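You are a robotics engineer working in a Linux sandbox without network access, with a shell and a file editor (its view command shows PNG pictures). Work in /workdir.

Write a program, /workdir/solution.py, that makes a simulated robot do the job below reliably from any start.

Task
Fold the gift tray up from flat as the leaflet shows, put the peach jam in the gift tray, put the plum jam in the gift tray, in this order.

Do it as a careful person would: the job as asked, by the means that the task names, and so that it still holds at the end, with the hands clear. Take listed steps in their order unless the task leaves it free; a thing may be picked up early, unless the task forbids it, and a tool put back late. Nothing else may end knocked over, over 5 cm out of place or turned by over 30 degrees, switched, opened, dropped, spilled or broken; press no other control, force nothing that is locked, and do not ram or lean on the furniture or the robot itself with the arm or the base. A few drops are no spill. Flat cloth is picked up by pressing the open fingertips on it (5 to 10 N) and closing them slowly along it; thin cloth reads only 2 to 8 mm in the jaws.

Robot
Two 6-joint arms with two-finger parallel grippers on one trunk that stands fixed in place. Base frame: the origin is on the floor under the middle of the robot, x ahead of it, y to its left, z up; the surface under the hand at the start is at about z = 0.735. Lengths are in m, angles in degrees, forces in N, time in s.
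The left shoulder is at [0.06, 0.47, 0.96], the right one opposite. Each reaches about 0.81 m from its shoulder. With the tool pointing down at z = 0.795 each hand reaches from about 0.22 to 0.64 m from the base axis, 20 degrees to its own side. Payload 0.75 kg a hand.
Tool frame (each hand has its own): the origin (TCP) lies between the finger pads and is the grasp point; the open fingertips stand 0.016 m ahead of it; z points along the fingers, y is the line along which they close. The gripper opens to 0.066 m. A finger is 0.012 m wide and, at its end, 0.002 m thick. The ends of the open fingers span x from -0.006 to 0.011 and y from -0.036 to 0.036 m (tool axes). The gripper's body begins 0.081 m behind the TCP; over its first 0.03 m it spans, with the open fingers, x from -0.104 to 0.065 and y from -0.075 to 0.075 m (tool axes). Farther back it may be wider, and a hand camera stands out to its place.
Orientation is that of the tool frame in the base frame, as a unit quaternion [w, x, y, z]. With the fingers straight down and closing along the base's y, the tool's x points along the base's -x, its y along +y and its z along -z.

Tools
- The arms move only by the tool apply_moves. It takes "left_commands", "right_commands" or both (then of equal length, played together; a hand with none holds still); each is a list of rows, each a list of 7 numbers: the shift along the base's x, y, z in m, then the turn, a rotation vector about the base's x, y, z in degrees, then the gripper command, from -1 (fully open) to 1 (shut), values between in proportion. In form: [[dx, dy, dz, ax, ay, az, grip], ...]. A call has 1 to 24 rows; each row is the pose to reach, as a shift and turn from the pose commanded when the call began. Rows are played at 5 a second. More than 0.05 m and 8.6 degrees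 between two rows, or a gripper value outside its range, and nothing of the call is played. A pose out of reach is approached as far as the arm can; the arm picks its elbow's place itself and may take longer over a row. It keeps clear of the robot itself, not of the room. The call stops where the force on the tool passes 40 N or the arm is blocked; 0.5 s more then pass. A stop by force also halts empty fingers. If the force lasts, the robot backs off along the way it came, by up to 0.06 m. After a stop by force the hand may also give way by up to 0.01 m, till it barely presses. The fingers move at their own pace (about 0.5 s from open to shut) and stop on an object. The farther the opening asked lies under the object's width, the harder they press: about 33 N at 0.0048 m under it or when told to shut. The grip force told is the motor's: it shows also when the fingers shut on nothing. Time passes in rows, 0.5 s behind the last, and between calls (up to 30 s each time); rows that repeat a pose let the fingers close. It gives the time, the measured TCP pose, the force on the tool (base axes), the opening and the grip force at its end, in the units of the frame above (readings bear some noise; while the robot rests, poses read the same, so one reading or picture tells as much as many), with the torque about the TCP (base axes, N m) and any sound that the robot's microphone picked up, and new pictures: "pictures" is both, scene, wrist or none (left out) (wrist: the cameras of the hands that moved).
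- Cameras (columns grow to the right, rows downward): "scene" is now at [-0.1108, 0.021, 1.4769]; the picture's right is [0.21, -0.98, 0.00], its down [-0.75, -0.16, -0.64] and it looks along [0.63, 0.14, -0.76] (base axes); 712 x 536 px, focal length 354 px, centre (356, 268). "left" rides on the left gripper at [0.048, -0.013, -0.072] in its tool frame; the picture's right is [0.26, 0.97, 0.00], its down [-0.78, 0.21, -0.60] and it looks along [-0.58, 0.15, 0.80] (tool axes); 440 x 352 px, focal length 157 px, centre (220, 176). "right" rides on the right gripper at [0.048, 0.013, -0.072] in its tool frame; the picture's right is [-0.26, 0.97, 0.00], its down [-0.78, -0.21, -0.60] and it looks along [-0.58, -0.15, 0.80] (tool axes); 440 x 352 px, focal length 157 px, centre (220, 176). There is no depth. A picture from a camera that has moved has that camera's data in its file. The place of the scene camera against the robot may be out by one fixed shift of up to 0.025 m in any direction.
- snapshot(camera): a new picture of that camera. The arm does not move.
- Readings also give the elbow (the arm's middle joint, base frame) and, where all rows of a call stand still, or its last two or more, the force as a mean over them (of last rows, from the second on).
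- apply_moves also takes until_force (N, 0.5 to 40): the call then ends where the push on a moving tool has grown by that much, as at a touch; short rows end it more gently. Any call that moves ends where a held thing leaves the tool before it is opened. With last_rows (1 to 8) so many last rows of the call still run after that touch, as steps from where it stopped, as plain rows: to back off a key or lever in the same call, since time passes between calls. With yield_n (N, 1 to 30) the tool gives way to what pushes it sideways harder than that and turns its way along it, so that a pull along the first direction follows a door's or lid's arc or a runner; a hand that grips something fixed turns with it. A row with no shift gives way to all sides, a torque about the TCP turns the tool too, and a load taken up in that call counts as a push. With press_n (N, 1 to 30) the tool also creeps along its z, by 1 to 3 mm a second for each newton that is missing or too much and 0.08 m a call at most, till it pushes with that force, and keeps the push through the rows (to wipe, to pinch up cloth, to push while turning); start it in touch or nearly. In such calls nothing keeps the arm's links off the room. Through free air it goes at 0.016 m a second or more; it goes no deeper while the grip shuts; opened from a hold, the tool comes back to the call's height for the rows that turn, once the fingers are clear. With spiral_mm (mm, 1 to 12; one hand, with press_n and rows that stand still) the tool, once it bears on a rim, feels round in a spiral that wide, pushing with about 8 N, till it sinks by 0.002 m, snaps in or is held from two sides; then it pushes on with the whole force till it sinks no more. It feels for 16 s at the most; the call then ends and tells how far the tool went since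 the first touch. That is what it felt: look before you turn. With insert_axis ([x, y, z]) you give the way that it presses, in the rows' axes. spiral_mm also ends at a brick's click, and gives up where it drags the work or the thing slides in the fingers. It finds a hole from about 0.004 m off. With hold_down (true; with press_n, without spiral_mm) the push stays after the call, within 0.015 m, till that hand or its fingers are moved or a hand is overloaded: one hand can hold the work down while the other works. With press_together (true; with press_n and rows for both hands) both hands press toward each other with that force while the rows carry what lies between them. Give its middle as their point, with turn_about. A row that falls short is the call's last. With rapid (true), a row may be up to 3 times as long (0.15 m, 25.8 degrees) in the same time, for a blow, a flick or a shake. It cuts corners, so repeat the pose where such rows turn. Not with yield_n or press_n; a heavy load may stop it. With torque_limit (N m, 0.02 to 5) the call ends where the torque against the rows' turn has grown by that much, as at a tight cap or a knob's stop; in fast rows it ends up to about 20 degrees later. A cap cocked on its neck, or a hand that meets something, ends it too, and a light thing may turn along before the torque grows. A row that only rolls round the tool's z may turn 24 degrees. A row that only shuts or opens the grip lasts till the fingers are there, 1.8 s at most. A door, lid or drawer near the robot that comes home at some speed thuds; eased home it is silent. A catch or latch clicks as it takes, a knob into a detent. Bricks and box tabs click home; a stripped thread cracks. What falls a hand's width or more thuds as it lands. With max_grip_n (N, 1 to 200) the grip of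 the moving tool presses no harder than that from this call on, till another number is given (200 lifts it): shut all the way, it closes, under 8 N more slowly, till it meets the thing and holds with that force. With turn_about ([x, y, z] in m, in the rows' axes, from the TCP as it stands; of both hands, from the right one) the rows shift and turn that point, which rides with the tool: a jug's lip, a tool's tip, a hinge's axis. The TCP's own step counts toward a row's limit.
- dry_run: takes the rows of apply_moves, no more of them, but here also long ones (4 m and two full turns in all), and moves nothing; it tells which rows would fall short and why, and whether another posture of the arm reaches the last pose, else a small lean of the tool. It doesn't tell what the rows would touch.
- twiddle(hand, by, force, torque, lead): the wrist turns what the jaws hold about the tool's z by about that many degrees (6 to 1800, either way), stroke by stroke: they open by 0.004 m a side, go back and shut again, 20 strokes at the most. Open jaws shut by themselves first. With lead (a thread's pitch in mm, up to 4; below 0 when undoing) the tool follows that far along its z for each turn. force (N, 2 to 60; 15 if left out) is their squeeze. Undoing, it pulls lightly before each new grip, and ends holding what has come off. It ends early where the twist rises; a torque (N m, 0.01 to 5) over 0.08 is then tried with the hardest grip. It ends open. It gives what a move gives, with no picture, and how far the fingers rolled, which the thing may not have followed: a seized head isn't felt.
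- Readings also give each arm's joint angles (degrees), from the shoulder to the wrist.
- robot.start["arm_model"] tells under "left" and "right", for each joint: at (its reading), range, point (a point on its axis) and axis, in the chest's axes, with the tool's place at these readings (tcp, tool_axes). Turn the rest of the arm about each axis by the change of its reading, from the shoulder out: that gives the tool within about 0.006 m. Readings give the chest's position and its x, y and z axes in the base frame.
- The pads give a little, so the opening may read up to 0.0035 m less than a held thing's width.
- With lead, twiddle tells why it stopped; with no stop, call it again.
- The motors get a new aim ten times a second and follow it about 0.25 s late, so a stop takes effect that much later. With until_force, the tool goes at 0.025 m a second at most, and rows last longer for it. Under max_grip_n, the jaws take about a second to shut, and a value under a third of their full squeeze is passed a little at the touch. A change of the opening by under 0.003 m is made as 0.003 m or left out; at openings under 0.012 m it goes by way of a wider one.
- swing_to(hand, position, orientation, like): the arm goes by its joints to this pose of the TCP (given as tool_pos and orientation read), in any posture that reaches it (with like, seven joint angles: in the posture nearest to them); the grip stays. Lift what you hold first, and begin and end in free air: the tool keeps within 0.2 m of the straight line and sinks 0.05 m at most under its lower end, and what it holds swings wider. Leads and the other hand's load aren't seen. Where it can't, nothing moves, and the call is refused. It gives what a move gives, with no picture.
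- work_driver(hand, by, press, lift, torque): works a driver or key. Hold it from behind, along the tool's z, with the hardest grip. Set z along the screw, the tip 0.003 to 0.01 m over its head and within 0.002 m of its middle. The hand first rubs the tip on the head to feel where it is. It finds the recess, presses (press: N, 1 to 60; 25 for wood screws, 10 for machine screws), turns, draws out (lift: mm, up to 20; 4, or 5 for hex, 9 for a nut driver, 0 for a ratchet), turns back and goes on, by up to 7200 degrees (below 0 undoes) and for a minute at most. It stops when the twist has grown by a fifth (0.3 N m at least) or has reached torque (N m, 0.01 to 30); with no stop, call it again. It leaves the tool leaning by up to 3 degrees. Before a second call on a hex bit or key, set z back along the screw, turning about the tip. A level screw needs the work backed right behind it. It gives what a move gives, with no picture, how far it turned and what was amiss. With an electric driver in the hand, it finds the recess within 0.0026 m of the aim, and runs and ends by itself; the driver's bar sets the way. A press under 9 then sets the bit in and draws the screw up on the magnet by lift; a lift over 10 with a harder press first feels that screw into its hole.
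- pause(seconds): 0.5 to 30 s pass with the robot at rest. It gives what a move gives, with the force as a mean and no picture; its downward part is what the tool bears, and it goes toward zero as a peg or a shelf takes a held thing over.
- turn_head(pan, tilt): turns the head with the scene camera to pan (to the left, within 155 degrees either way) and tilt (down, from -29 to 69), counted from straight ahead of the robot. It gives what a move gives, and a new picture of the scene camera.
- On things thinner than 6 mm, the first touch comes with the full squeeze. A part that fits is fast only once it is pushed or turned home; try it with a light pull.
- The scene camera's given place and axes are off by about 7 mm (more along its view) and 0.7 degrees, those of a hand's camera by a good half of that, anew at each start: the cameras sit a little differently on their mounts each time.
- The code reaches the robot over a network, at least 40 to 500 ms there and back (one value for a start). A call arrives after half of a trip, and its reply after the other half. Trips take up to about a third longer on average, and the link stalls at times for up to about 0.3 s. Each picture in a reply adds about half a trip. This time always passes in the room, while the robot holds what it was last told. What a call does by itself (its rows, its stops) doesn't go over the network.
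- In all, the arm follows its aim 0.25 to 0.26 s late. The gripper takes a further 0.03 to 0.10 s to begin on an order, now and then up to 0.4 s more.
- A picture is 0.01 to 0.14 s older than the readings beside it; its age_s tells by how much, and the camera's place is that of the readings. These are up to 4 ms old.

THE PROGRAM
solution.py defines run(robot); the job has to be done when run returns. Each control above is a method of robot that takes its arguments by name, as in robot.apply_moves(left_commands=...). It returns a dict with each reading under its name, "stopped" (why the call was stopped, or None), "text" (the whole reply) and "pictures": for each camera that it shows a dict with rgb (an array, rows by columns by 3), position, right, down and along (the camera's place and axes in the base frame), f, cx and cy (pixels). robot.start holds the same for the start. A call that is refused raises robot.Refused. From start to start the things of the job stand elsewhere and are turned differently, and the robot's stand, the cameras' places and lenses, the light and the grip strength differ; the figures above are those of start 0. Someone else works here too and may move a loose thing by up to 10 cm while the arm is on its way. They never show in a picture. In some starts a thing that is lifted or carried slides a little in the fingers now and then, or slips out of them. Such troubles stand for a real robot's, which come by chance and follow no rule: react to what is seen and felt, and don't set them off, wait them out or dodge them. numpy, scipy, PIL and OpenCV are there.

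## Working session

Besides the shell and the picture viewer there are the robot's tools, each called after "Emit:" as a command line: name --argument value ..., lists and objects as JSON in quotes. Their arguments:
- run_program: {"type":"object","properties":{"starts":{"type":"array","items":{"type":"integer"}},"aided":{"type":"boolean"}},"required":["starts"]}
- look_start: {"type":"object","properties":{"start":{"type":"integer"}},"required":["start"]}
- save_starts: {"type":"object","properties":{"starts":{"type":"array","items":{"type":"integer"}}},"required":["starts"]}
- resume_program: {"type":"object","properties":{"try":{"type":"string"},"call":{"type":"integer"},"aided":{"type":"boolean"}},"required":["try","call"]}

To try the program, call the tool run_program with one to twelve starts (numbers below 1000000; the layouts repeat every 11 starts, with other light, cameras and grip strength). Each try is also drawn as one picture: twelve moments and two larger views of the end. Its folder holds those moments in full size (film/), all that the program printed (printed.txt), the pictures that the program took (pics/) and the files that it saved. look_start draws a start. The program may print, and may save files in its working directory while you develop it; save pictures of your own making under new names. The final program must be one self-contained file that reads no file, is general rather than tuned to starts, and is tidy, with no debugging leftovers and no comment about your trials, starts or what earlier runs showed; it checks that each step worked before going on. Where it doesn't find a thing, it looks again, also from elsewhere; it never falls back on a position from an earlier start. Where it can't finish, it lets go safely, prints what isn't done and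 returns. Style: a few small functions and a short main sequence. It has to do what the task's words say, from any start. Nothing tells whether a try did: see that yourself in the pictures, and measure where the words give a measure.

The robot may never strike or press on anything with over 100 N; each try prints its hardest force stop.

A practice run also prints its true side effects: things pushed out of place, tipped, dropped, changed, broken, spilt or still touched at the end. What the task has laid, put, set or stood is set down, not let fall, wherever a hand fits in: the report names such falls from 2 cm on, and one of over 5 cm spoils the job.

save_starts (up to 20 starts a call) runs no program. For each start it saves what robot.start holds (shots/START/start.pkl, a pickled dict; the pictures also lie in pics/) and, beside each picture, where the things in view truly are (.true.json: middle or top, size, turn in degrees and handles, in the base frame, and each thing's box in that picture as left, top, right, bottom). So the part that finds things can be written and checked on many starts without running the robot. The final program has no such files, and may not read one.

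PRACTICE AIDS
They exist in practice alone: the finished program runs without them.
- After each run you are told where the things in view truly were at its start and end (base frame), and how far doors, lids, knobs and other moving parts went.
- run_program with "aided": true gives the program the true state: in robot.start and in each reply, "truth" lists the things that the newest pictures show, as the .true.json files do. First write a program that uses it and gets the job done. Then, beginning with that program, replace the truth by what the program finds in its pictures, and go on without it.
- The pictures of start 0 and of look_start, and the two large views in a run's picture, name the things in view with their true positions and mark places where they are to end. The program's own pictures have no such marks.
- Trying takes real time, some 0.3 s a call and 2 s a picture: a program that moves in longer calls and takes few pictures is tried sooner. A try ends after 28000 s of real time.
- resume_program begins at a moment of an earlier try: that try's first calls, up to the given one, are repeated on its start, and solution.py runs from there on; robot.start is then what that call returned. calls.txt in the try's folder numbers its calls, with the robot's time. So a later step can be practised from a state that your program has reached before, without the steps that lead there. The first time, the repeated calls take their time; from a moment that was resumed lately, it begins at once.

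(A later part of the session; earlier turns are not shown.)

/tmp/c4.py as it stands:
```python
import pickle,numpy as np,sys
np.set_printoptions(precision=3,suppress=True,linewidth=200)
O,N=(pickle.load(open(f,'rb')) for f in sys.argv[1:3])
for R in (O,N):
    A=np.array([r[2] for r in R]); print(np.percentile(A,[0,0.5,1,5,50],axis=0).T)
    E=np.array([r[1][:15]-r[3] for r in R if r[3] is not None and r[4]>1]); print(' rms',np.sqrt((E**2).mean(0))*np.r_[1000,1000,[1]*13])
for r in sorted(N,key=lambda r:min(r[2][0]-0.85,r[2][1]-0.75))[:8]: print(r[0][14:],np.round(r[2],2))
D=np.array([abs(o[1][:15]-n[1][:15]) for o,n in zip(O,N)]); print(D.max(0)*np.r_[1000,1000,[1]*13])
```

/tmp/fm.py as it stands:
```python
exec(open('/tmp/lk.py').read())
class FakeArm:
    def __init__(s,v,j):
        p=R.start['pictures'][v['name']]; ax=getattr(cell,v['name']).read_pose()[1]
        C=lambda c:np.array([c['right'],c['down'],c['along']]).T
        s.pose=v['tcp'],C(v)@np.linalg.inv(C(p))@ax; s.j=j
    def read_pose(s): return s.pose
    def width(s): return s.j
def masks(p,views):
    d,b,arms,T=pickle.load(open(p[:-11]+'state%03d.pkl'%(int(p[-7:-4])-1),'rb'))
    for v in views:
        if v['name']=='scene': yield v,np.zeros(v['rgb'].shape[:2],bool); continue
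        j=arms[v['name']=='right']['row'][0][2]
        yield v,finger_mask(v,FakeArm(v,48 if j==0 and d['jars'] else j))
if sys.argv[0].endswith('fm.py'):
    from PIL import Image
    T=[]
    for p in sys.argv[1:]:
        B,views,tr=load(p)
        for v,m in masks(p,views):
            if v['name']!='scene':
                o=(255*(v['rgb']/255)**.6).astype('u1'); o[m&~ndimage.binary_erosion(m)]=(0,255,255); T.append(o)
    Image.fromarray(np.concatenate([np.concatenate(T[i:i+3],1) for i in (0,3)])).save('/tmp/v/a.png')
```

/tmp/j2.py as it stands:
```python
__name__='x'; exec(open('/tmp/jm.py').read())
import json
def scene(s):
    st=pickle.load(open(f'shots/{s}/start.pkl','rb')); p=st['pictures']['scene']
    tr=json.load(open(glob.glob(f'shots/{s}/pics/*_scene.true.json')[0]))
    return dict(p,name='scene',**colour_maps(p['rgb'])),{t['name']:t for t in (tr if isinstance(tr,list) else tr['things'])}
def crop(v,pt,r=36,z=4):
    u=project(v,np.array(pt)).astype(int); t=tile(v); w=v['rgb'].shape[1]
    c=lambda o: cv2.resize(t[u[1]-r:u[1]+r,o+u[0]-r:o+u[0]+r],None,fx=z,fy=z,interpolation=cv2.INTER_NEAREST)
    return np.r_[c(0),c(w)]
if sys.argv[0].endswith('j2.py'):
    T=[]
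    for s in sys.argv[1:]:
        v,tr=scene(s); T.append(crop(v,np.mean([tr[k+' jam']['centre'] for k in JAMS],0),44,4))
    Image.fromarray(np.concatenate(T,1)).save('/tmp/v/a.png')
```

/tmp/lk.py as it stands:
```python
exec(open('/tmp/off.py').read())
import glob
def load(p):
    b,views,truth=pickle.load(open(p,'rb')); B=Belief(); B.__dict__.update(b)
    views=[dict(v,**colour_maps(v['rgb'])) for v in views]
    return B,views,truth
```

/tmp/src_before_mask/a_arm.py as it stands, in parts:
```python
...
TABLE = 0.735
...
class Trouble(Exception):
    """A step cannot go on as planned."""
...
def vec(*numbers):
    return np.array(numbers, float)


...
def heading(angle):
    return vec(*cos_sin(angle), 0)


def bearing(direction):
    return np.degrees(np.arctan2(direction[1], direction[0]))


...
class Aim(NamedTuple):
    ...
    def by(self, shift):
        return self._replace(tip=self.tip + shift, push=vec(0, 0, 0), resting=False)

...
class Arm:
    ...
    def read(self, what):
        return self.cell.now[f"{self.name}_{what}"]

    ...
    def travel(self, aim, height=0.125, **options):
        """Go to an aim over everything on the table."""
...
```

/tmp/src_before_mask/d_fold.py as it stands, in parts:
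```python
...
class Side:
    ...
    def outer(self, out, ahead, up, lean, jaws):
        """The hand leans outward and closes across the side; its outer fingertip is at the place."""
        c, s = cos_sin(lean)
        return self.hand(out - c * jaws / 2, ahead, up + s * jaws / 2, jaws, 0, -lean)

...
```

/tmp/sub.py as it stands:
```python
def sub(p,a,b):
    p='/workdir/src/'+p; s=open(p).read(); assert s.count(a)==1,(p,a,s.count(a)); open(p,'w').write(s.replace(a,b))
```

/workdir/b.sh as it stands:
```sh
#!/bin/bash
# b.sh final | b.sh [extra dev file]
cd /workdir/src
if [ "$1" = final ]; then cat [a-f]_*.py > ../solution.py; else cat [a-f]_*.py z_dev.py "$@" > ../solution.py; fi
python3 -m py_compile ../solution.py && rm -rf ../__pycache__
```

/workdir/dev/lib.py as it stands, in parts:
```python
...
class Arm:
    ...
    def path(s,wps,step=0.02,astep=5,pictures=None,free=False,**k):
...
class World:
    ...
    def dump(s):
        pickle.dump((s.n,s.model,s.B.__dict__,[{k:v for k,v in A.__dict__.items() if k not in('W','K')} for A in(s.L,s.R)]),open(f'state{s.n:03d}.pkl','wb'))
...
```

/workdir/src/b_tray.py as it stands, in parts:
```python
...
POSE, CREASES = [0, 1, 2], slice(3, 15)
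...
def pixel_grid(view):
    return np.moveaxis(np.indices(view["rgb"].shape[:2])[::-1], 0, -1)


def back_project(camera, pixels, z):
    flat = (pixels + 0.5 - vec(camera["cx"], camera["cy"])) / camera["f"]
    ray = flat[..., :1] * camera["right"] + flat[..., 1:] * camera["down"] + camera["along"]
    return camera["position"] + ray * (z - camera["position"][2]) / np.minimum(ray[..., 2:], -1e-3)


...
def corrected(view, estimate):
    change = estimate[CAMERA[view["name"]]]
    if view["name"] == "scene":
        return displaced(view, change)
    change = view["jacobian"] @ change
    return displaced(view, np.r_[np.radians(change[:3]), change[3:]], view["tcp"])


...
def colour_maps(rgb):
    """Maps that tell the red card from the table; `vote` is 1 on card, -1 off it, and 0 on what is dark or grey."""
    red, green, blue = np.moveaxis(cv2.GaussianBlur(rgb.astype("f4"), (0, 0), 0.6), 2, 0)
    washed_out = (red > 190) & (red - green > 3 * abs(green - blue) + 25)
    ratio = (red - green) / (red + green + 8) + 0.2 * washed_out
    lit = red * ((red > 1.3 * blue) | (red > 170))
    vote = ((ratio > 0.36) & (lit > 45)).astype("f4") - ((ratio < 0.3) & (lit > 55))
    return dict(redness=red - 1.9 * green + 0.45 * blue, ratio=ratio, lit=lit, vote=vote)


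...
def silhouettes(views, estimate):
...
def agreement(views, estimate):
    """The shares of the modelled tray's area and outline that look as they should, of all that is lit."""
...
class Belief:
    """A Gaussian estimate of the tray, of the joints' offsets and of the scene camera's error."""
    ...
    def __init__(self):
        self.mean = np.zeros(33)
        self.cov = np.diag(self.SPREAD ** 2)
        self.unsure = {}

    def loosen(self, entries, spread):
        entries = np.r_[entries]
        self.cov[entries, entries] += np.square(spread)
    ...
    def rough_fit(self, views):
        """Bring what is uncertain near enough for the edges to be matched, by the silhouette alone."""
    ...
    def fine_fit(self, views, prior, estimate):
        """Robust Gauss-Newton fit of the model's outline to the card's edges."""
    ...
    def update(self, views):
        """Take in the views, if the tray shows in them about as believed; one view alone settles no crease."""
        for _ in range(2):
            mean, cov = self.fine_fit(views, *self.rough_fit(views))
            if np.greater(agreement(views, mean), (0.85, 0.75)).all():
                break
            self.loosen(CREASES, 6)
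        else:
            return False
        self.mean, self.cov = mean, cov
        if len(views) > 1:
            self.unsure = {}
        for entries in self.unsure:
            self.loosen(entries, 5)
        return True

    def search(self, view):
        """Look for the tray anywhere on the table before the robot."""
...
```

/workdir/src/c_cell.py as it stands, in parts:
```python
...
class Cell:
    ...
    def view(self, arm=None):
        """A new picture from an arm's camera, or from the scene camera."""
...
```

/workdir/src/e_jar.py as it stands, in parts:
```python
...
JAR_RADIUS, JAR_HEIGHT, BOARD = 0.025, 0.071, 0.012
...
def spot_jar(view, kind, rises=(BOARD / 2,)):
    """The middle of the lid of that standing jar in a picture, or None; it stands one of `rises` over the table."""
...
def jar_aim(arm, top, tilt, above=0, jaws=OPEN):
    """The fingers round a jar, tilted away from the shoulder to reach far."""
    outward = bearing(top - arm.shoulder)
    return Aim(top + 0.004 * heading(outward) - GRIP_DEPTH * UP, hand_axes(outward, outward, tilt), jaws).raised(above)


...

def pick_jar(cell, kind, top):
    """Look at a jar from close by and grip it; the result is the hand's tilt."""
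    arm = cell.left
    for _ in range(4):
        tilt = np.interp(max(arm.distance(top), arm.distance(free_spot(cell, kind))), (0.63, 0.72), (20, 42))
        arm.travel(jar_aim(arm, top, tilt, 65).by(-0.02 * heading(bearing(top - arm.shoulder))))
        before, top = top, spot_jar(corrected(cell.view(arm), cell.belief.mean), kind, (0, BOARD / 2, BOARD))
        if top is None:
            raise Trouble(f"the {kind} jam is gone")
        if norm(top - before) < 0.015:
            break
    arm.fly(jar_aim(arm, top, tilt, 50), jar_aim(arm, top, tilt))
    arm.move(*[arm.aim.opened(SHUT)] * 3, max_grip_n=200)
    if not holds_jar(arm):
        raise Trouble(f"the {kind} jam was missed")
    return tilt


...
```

View /tmp/v/a.png

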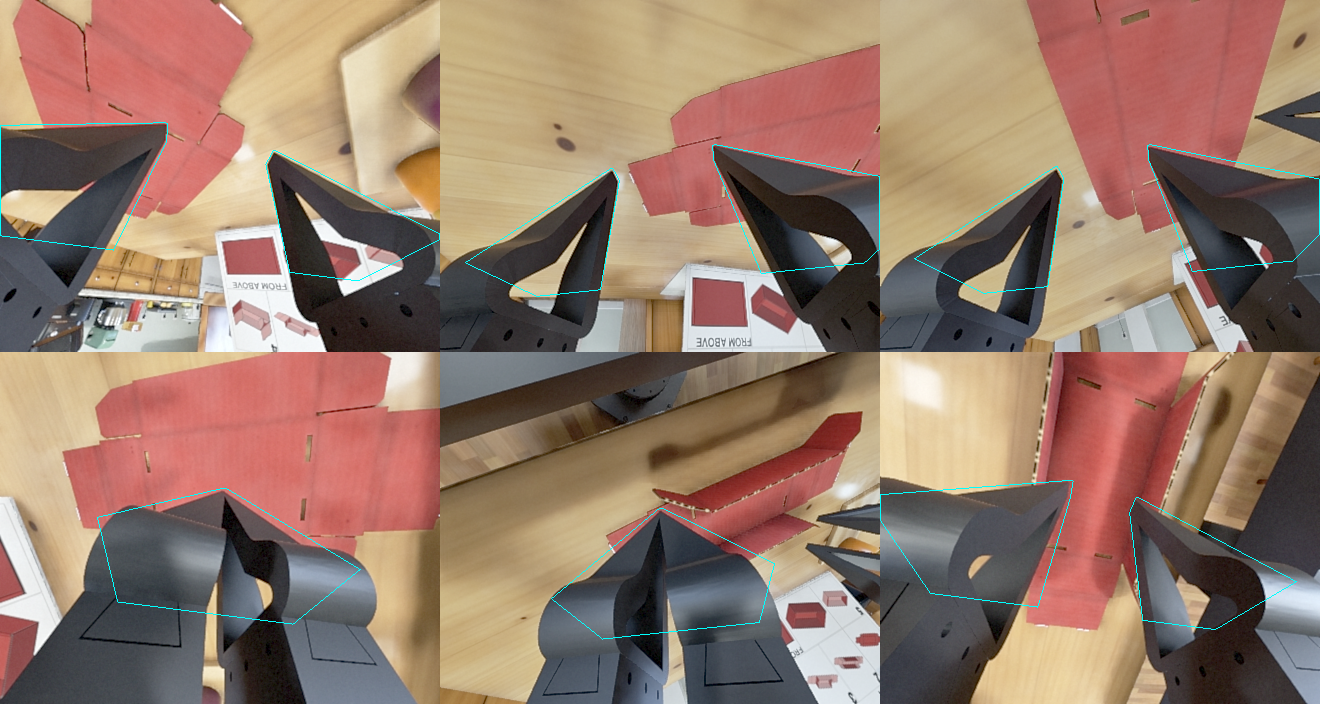

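```bash
cd /workdir; cat > /tmp/c5.py <<'E'
import sys; A=sys.argv[1:]; sys.argv[0]='x'; exec(open('/tmp/fm.py').read())
from multiprocessing import Pool
def one(p):
    b,views,tr=pickle.load(open(p,'rb')); B=Belief(); B.__dict__.update(b)
    if A[1]=='1': views=[dict(v,rgb=v['rgb']*~m[...,None]) for v,m in masks(p,views)]
    views=[dict(v,**colour_maps(v['rgb'])) for v in views]
    mean,_=B.fine_fit(views,*B.rough_fit(views))
    return p,mean,agreement(views,mean),tr,len(views)
P=[os.path.abspath(p) for d in sorted(glob.glob('runs/095_*')+glob.glob('runs/105_*')+glob.glob('runs/108_start941233')) for p in sorted(glob.glob(d+'/look*.pkl'))]
with Pool(2) as pool: Rr=pool.map(one,P,chunksize=4)
pickle.dump(Rr,open(A[0],'wb'))
E
time (python3 /tmp/c5.py /tmp/r0.pkl 0; python3 /tmp/c5.py /tmp/r1.pkl 1); python3 /tmp/c4.py /tmp/r0.pkl /tmp/r1.pkl
```

```text
[[0.87  0.889 0.904 0.928 0.97 ]
 [0.801 0.83  0.864 0.899 0.969]]
 rms [2.997 2.493 0.488 1.2   0.57  1.602 3.055 4.707 5.532 0.714 0.883 0.903 0.871 1.169 1.094]
[[0.887 0.91  0.92  0.932 0.973]
 [0.853 0.864 0.872 0.908 0.973]]
 rms [2.997 2.497 0.486 1.209 0.585 1.605 3.06  4.703 5.528 0.742 0.886 0.912 0.877 1.165 1.091]
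105_start563391/look188.pkl [0.89 0.87]
105_start563391/look227.pkl [0.91 0.95]
095_start159761/look216.pkl [0.91 0.97]
108_start941233/look190.pkl [0.91 0.96]
105_start41207/look235.pkl [0.92 0.85]
095_start998877/look185.pkl [0.92 0.97]
105_start563391/look066.pkl [0.92 0.94]
105_start812346/look187.pkl [0.92 0.95]
[1.122 1.6   0.169 0.707 2.299 0.547 0.159 1.776 0.52  1.082 0.352 1.145 2.577 0.172 0.168]
real	2m18.363s
user	4m28.114s
sys	0m3.046s
```

```bash
cd /workdir; python3 - <<'E'
import glob,re
for d in sorted(glob.glob('runs/09[025]_*')+glob.glob('runs/105_*')+glob.glob('runs/108_start941233')):
    L=open(d+'/dbg.txt').read().split('\n'); n=0
    for i,l in enumerate(L):
        if ' brace ' in l and ' brace ' in L[i+1]:
            out=[re.search(r'd (\[.*?\]) F(\d+)',x).groups() for x in (l,L[i+1])]; seq=[]
            for x in L[i+2:i+12]:
                if '!!' in x and 'force' in x: seq.append('STOP '+re.search(r'row \d+ \(\w+',x)[0]); break
                m=re.search(r'pry_wall .* F(\d+) w([\d.]+) hold \[(.*?)\]',x)
                if m: seq.append('%.0f'%sum(float(v)**2 for v in m[3].split())**.5)
                if 'LOOK' in x: break
            n+=1
            if n==1 or 'STOP' in seq[-1]: print(d[5:].ljust(16),re.sub(' +',' ',out[1][0]),out[0][1],out[1][1],' '.join(seq[:7]))
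E
```

```text
090_start106     [2 0 2] 26 24 23 27 28 28 26 25 25
090_start110     [2 1 2] 25 25 23 24 27 25 25 24 23
090_start111     [ 1 -2 1] 21 22 21 21 23 23 20 21 21
090_start112     [ 0 -1 0] 18 20 22 26 26 26 23 23 24
090_start113     [0 1 1] 24 23 23 26 27 25 23 24 24
090_start114     [1 1 2] 24 26 24 27 28 28 27 27 27
090_start114     [2 1 2] 24 26 25 24 STOP row 5 (left
092_start20316   [1 0 1] 23 21 20 22 24 24 23 23 23
092_start377001  [-1 0 1] 22 23 26 26 26 26 24 24 24
092_start48      [ 0 -1 2] 23 23 24 22 25 25 22 22 20
092_start5115    [2 0 2] 18 22 25 23 27 26 26 25 24
092_start640217  [ 0 -1 2] 18 29 27 22 24 24 23 23 22
092_start901234  [2 0 1] 21 22 22 23 24 24 23
092_start901234  [3 0 1] 21 20 21 23 STOP row 4 (left
095_start1203    [0 1 2] 23 23 23 24 26 26 26 26 25
095_start159761  [ 2 -1 1] 20 26 23 22 24 24 22 22
095_start33017   [1 0 0] 19 25 25 25 25 23 24 24 22
095_start470228  [0 0 1] 27 21 22 26 26 25 25 25
095_start470228  [3 2 1] 24 25 26 26 STOP row 6 (left
095_start6042    [0 1 1] 31 27 24 25 25 26 26 26 25
095_start725904  [3 1 1] 22 22 22 STOP row 4 (left
095_start725904  [ 0 -1 0] 19 22 21 22 STOP row 2 (left
095_start88113   [1 0 2] 21 26 25 26 26 27 24 25 25
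095_start998877  [1 1 2] 26 22 23 27 29 28 25 26 25
105_start134522  [2 0 1] 20 23 25 24 24 23 23 24
105_start290015  [3 1 2] 23 23 22 27 28 27 26 24 24
105_start41207   [2 0 1] 21 25 23 23 25 24 24 24 23
105_start563391  [ 0 -1 2] 24 27 23 24 26 24 23 22 23
105_start7758    [ 1 -1 1] 22 22 21 23 24 24 23 24 24
105_start7758    [2 1 1] 27 33 27 26 26 25 23 25 25
105_start812346  [2 0 1] 25 22 21 25 26 24 24 24
108_start941233  [1 1 1] 28 20 23 24 27 25 25 24
```

```bash
cd /workdir; cat > /tmp/e7.py <<'E'
exec(open('/tmp/sub.py').read())
sub('b_tray.py','''        self.unsure = {}

    def loosen''','''        self.unsure = {}
        self.bar = vec(0.85, 0.75)    # the agreement that views must reach; it eases where they keep falling short

    def loosen''')
sub('b_tray.py','''np.greater(agreement(views, mean), (0.85, 0.75)).all():
                break
            self.loosen(CREASES, 6)
        else:
''','''(agreement(views, mean) > self.bar).all():
                break
            self.loosen(CREASES, 6)
        else:
            self.bar = np.maximum(self.bar - 0.015, (0.73, 0.63))
''')
sub('e_jar.py','''def pick_jar(cell, kind, top):
    """Look at a jar from close by and grip it; the result is the hand's tilt."""
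''','''def look_at_jar(cell, kind, top, tilt):
    """Where the hand's camera shows a jar that is expected at `top`."""
    arm = cell.left
    for back, above in (0.02, 65), (0.05, 110), (-0.01, 130):
        arm.travel(jar_aim(arm, top, tilt, above).by(-back * heading(bearing(top - arm.shoulder))))
        seen = spot_jar(corrected(cell.view(arm), cell.belief.mean), kind, (0, BOARD / 2, BOARD))
        if seen is not None:
            return seen
    raise Trouble(f"the {kind} jam is gone")


def pick_jar(cell, kind, top):
    """Look at a jar from close by and grip it; the result is the hand's tilt."""
''')
sub('e_jar.py','''        arm.travel(jar_aim(arm, top, tilt, 65).by(-0.02 * heading(bearing(top - arm.shoulder))))
        before, top = top, spot_jar(corrected(cell.view(arm), cell.belief.mean), kind, (0, BOARD / 2, BOARD))
        if top is None:
            raise Trouble(f"the {kind} jam is gone")
''','''        before, top = top, look_at_jar(cell, kind, top, tilt)
''')
E
python3 /tmp/e7.py; ./b.sh; awk 'length>120' src/[a-f]_*.py; cat > /tmp/x1.py <<'E'
import sys; sys.argv[0]='x'; exec(open('/tmp/j2.py').read())
np.set_printoptions(precision=2, suppress=True, linewidth=200)
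# extremes of tray and table appearance over the saved starts, in all three cameras
X=[]
for s in sorted(int(x) for x in os.listdir('shots')):
    st=pickle.load(open(f'shots/{s}/start.pkl','rb')); tr=scene(s)[1]['gift tray']
    for cam,p in st['pictures'].items():
        v=dict(p,name=cam,pixel_area=1,**colour_maps(p['rgb'])); x=np.zeros(33); x[:3]=*tr['centre'][:2],tr['yaw']
        m=next(silhouettes([v],x))[1]; k=14 if cam=='scene' else 18
        inner=ndimage.binary_erosion(m,iterations=k)&(p['rgb'].max(2)>70)
        pl=back_project(v,pixel_grid(v),TABLE); outer=(abs(pl[...,:2]-(0.45,-0.08))<(0.17,0.25)).all(-1)&~ndimage.binary_dilation(m,iterations=k)&(p['rgb'].max(2)>70)&(v['lit']>0)
        if inner.sum()>300 and outer.sum()>300: X.append((s,cam,np.percentile(v['ratio'][inner],25),np.percentile(v['ratio'][outer],80),np.median(p['rgb'][inner],0),np.median(p['rgb'][outer],0)))
f=lambda r:print('%d %s card %.2f wood %.2f %s %s'%r)
for key in (lambda r:r[2]),(lambda r:-r[3]),(lambda r:r[4][0]),(lambda r:r[5][0]/r[5][2]): [f(r) for r in sorted(X,key=key)[:5]]; print()
E
python3 /tmp/x1.py
```

```text
Traceback (most recent call last):
  File "/tmp/x1.py", line 9, in <module>
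    m=next(silhouettes([v],x))[1]; k=14 if cam=='scene' else 18
      ~~~~^^^^^^^^^^^^^^^^^^^^
  File "<string>", line 483, in silhouettes
  File "<string>", line 383, in corrected
KeyError: 'jacobian'
```

```bash
cd /workdir; sed -i "s/v=dict(p,name=cam,pixel_area/v=dict(p,name='scene',pixel_area/" /tmp/x1.py; python3 /tmp/x1.py
```

```text
348 right card 0.37 wood 0.07 [170.  73.  75.] [179. 158. 108.]
307 left card 0.38 wood 0.09 [179.  74.  69.] [187. 158. 104.]
239 scene card 0.39 wood 0.07 [177.  73.  66.] [189. 167. 110.]
335 left card 0.39 wood 0.09 [182.  75.  70.] [188. 161. 105.]
308 right card 0.39 wood 0.08 [170.  69.  73.] [181. 157. 110.]

342 left card 0.74 wood 0.25 [213.  58.  43.] [221. 133.  68.]
337 scene card 0.52 wood 0.22 [179.  50.  40.] [196. 127.  73.]
344 scene card 0.55 wood 0.19 [200.  60.  48.] [223. 156.  86.]
328 scene card 0.50 wood 0.19 [166.  50.  44.] [181. 124.  73.]
363 right card 0.48 wood 0.19 [155.  48.  44.] [165. 112.  64.]

230 right card 0.48 wood 0.14 [122.  39.  34.] [134. 101.  58.]
225 right card 0.47 wood 0.16 [128.  41.  38.] [131.  97.  57.]
227 scene card 0.45 wood 0.11 [128.  44.  43.] [145. 118.  80.]
365 right card 0.49 wood 0.18 [128.  39.  36.] [139.  99.  59.]
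373 scene card 0.46 wood 0.13 [128.  42.  39.] [149. 117.  79.]

348 scene card 0.41 wood 0.08 [191.  79.  79.] [206. 183. 138.]
308 scene card 0.41 wood 0.08 [174.  68.  69.] [193. 167. 128.]
209 scene card 0.41 wood 0.09 [187.  73.  72.] [204. 176. 133.]
381 scene card 0.59 wood 0.08 [198.  78.  77.] [219. 190. 139.]
307 scene card 0.59 wood 0.09 [200.  81.  76.] [215. 184. 134.]
```

```bash
cd /workdir; cat > /tmp/x2.py <<'E'
import sys; sys.argv[0]='x'; exec(open('/tmp/fm.py').read())
np.set_printoptions(precision=2, suppress=True, linewidth=200)
X=[]
for d in sorted(glob.glob('runs/095_*')+glob.glob('runs/105_*')+glob.glob('runs/108_start941233')):
    for p in sorted(glob.glob(d+'/look*.pkl'))[::2]:
        B,views,tr=load(p)
        for v in views:
            r,g,b=np.moveaxis(cv2.GaussianBlur(v['rgb'].astype('f4'),(0,0),.6),2,0); q=(r-g)/(r+g+8)
            wood=q[(q<0.3)&(g>1.2*b+15)]; card=q[(v['vote']>0)&(r>100)]
            if v['name']=='scene':
                pl=back_project(v,pixel_grid(v),TABLE); on=(abs(pl[...,:2]-(0.42,-0.05))<(0.2,0.25)).all(-1)
            else: on=np.ones(q.shape,bool)
            w2=q[on&(v['vote']<0)&(g>1.1*b)]; card=q[on&(v['vote']>0)&(r>100)]
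            if len(card)>200: X.append((d,v['name'],np.median(wood),np.median(w2),np.percentile(card,25)))
for cam in 'scene','left','right':
    Y=np.array([x[2:] for x in X if x[1]==cam]); G=[np.array([x[2:] for x in X if x[1]==cam and x[0]==d]) for d in sorted({x[0] for x in X})]
    print(cam,'mean',Y.mean(0),'sd',Y.std(0)*10,'within',10*np.mean([g.std(0) for g in G],0),'slope card/wood %.2f'%np.polyfit(Y[:,0],Y[:,2],1)[0],'corr',np.corrcoef(Y.T)[0],'range',Y[:,0].min(),Y[:,0].max())
E
python3 /tmp/x2.py
```

```text
scene mean [0.14 0.12 0.46] sd [0.13 0.18 0.32] within [0.03 0.05 0.21] slope card/wood 1.24 corr [1.   0.89 0.49] range 0.109077685 0.16398957
left mean [0.14 0.14 0.47] sd [0.27 0.27 0.37] within [0.11 0.11 0.24] slope card/wood 0.78 corr [1.   1.   0.57] range 0.085481696 0.20159897
right mean [0.14 0.14 0.46] sd [0.28 0.28 0.33] within [0.17 0.17 0.23] slope card/wood 0.69 corr [1.   1.   0.58] range 0.083210565 0.20702058
```

```bash
cd /workdir; cat > /tmp/e8.py <<'E'
exec(open('/tmp/sub.py').read())
sub('b_tray.py','''    ratio = (red - green) / (red + green + 8) + 0.2 * washed_out
''','''    ratio = (red - green) / (red + green + 8)
    cast = np.median(np.r_[ratio[(ratio < 0.3) & (green > 1.2 * blue + 15)] - 0.14, 0])    # told from the wood
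    ratio += 0.2 * washed_out - 0.8 * cast
''')
E
python3 /tmp/e8.py; python3 /tmp/c5.py /tmp/r2.pkl 1; python3 /tmp/c4.py /tmp/r1.pkl /tmp/r2.pkl; python3 /tmp/x1.py | head -12; ./b.sh
```

```text
[[0.887 0.91  0.92  0.932 0.973]
 [0.853 0.864 0.872 0.908 0.973]]
 rms [2.997 2.497 0.486 1.209 0.585 1.605 3.06  4.703 5.528 0.742 0.886 0.912 0.877 1.165 1.091]
[[0.894 0.91  0.918 0.934 0.972]
 [0.858 0.865 0.875 0.906 0.973]]
 rms [3.002 2.488 0.485 0.942 0.592 1.589 3.06  4.703 5.529 0.742 0.886 0.914 0.877 1.163 1.09 ]
105_start563391/look188.pkl [0.89 0.89]
105_start563391/look227.pkl [0.91 0.95]
095_start159761/look216.pkl [0.91 0.96]
108_start941233/look190.pkl [0.91 0.96]
095_start998877/look226.pkl [0.92 0.95]
105_start134522/look230.pkl [0.92 0.96]
105_start41207/look235.pkl [0.92 0.94]
095_start998877/look185.pkl [0.92 0.97]
[ 0.965  0.757  0.2   11.739  2.244  2.57   0.551  2.63   0.904  0.315  0.831  0.128  0.103  0.303  0.144]
239 scene card 0.40 wood 0.09 [177.  73.  66.] [189. 167. 110.]
6 scene card 0.41 wood 0.08 [172.  65.  59.] [187. 158. 110.]
218 scene card 0.41 wood 0.10 [180.  72.  68.] [191. 162. 109.]
222 scene card 0.41 wood 0.11 [184.  70.  64.] [193. 157. 103.]
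307 left card 0.41 wood 0.12 [179.  74.  69.] [187. 158. 104.]

202 left card 0.46 wood 0.17 [149.  51.  49.] [147.5 112.   72. ]
342 left card 0.65 wood 0.17 [213.  58.  43.] [221. 133.  68.]
211 left card 0.45 wood 0.17 [166.  58.  56.] [170. 127.  78.]
228 left card 0.44 wood 0.16 [173.  58.  51.] [172. 121.  69.]
232 left card 0.49 wood 0.16 [190.  66.  58.] [162. 118.  71.]
```

```bash
cd /workdir; ls; cat b.sh; wc -l src/*; cat sum.sh v.sh tr.sh
```

```text
b.sh
d.sh
dev
k.sh
last.sh
mont.py
pics
runs
shots
solution.py
src
start0
sum.sh
tr.sh
v.sh
#!/bin/bash
# b.sh final | b.sh [extra dev file]
cd /workdir/src
if [ "$1" = final ]; then cat [a-f]_*.py > ../solution.py; else cat [a-f]_*.py z_dev.py "$@" > ../solution.py; fi
python3 -m py_compile ../solution.py && rm -rf ../__pycache__
  267 src/a_arm.py
  402 src/b_tray.py
  126 src/c_cell.py
  424 src/d_fold.py
  188 src/e_jar.py
   34 src/f_main.py
   95 src/z_dev.py
 1536 total
#!/bin/bash
# sum.sh prefix: one line of key numbers per run
python3 - "$@" <<'PY'
import sys,glob,re
for p in sys.argv[1:]:
  for d in sorted(glob.glob('/workdir/runs/%s*'%p)):
    L=open(d+'/dbg.txt').read().split('\n'); out=[]
    def g(l,*k): return ' '.join((re.search(re.escape(x)+r':-?\d+',l) or [x+':0'])[0] for x in k)
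    for i,l in enumerate(L):
        if re.search(r'overfold_wall \[ *25 +-?1[01]\d +80',l): out.append(g(l,'w-','e--') if ' r ' in l else g(l,'w+','e++'))
        if re.search(r'roll_flap \[ *-?82',l): out.append('roll '+g(l,'w+',*(('t-','i-') if ' l ' in l else ('t+','i+'))))
        if 'click' in l: out.append('CLICK@'+L[i+1].split()[2])
        if l.startswith('STEP') and re.search('shove|carry|ears',l): out.append(l.split()[2][:5].replace('fold_','ears'))
        if l.startswith('TROUBLE') and 'fold_tray' not in l: out.append('!!'+l.split()[1]+':'+next(x for x in L[i-1::-1] if re.match(r'  #\d+ [lr] ',x)).split()[2]+':'+' '.join(l.split()[3:10]))
    print(d.split('/')[-1],'|'.join(out))
PY
#!/bin/bash
# v.sh [run prefix or ""] [grep]: the log of a run; without a pattern only steps, looks and events
d=$(ls -d /workdir/runs/${1}* | tail -1); echo $d; cd $d
sed -E 's/ +/ /g; s/\[ /[/g; s/ \]/]/g' dbg.txt | grep -E "${2:-STEP|LOOK|TRUE|TROUBLE|!!|REFUSED|JAR}" | cut -c1-${W:-170}; tail -1 calls.txt; tail -4 printed.txt | cut -c1-200
#!/bin/bash
# tr.sh run [lines before] [max]: what led up to each trouble
W=400 /workdir/v.sh $1 "." | sed -E 's/ \[[-0-9. ]+\] \[[-0-9. ]+\]$//; s/ \(the readings.*//; s/: the force on the tool passed its limit at//; s/ e\+\+:.*e--:[-0-9]+//' | grep -v -E "^ TRUE|TROUBLE #[0-9]+ fold_tray" | grep -B${2:-4} -m${3:-4} TROUBLE | cut -c1-140
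```

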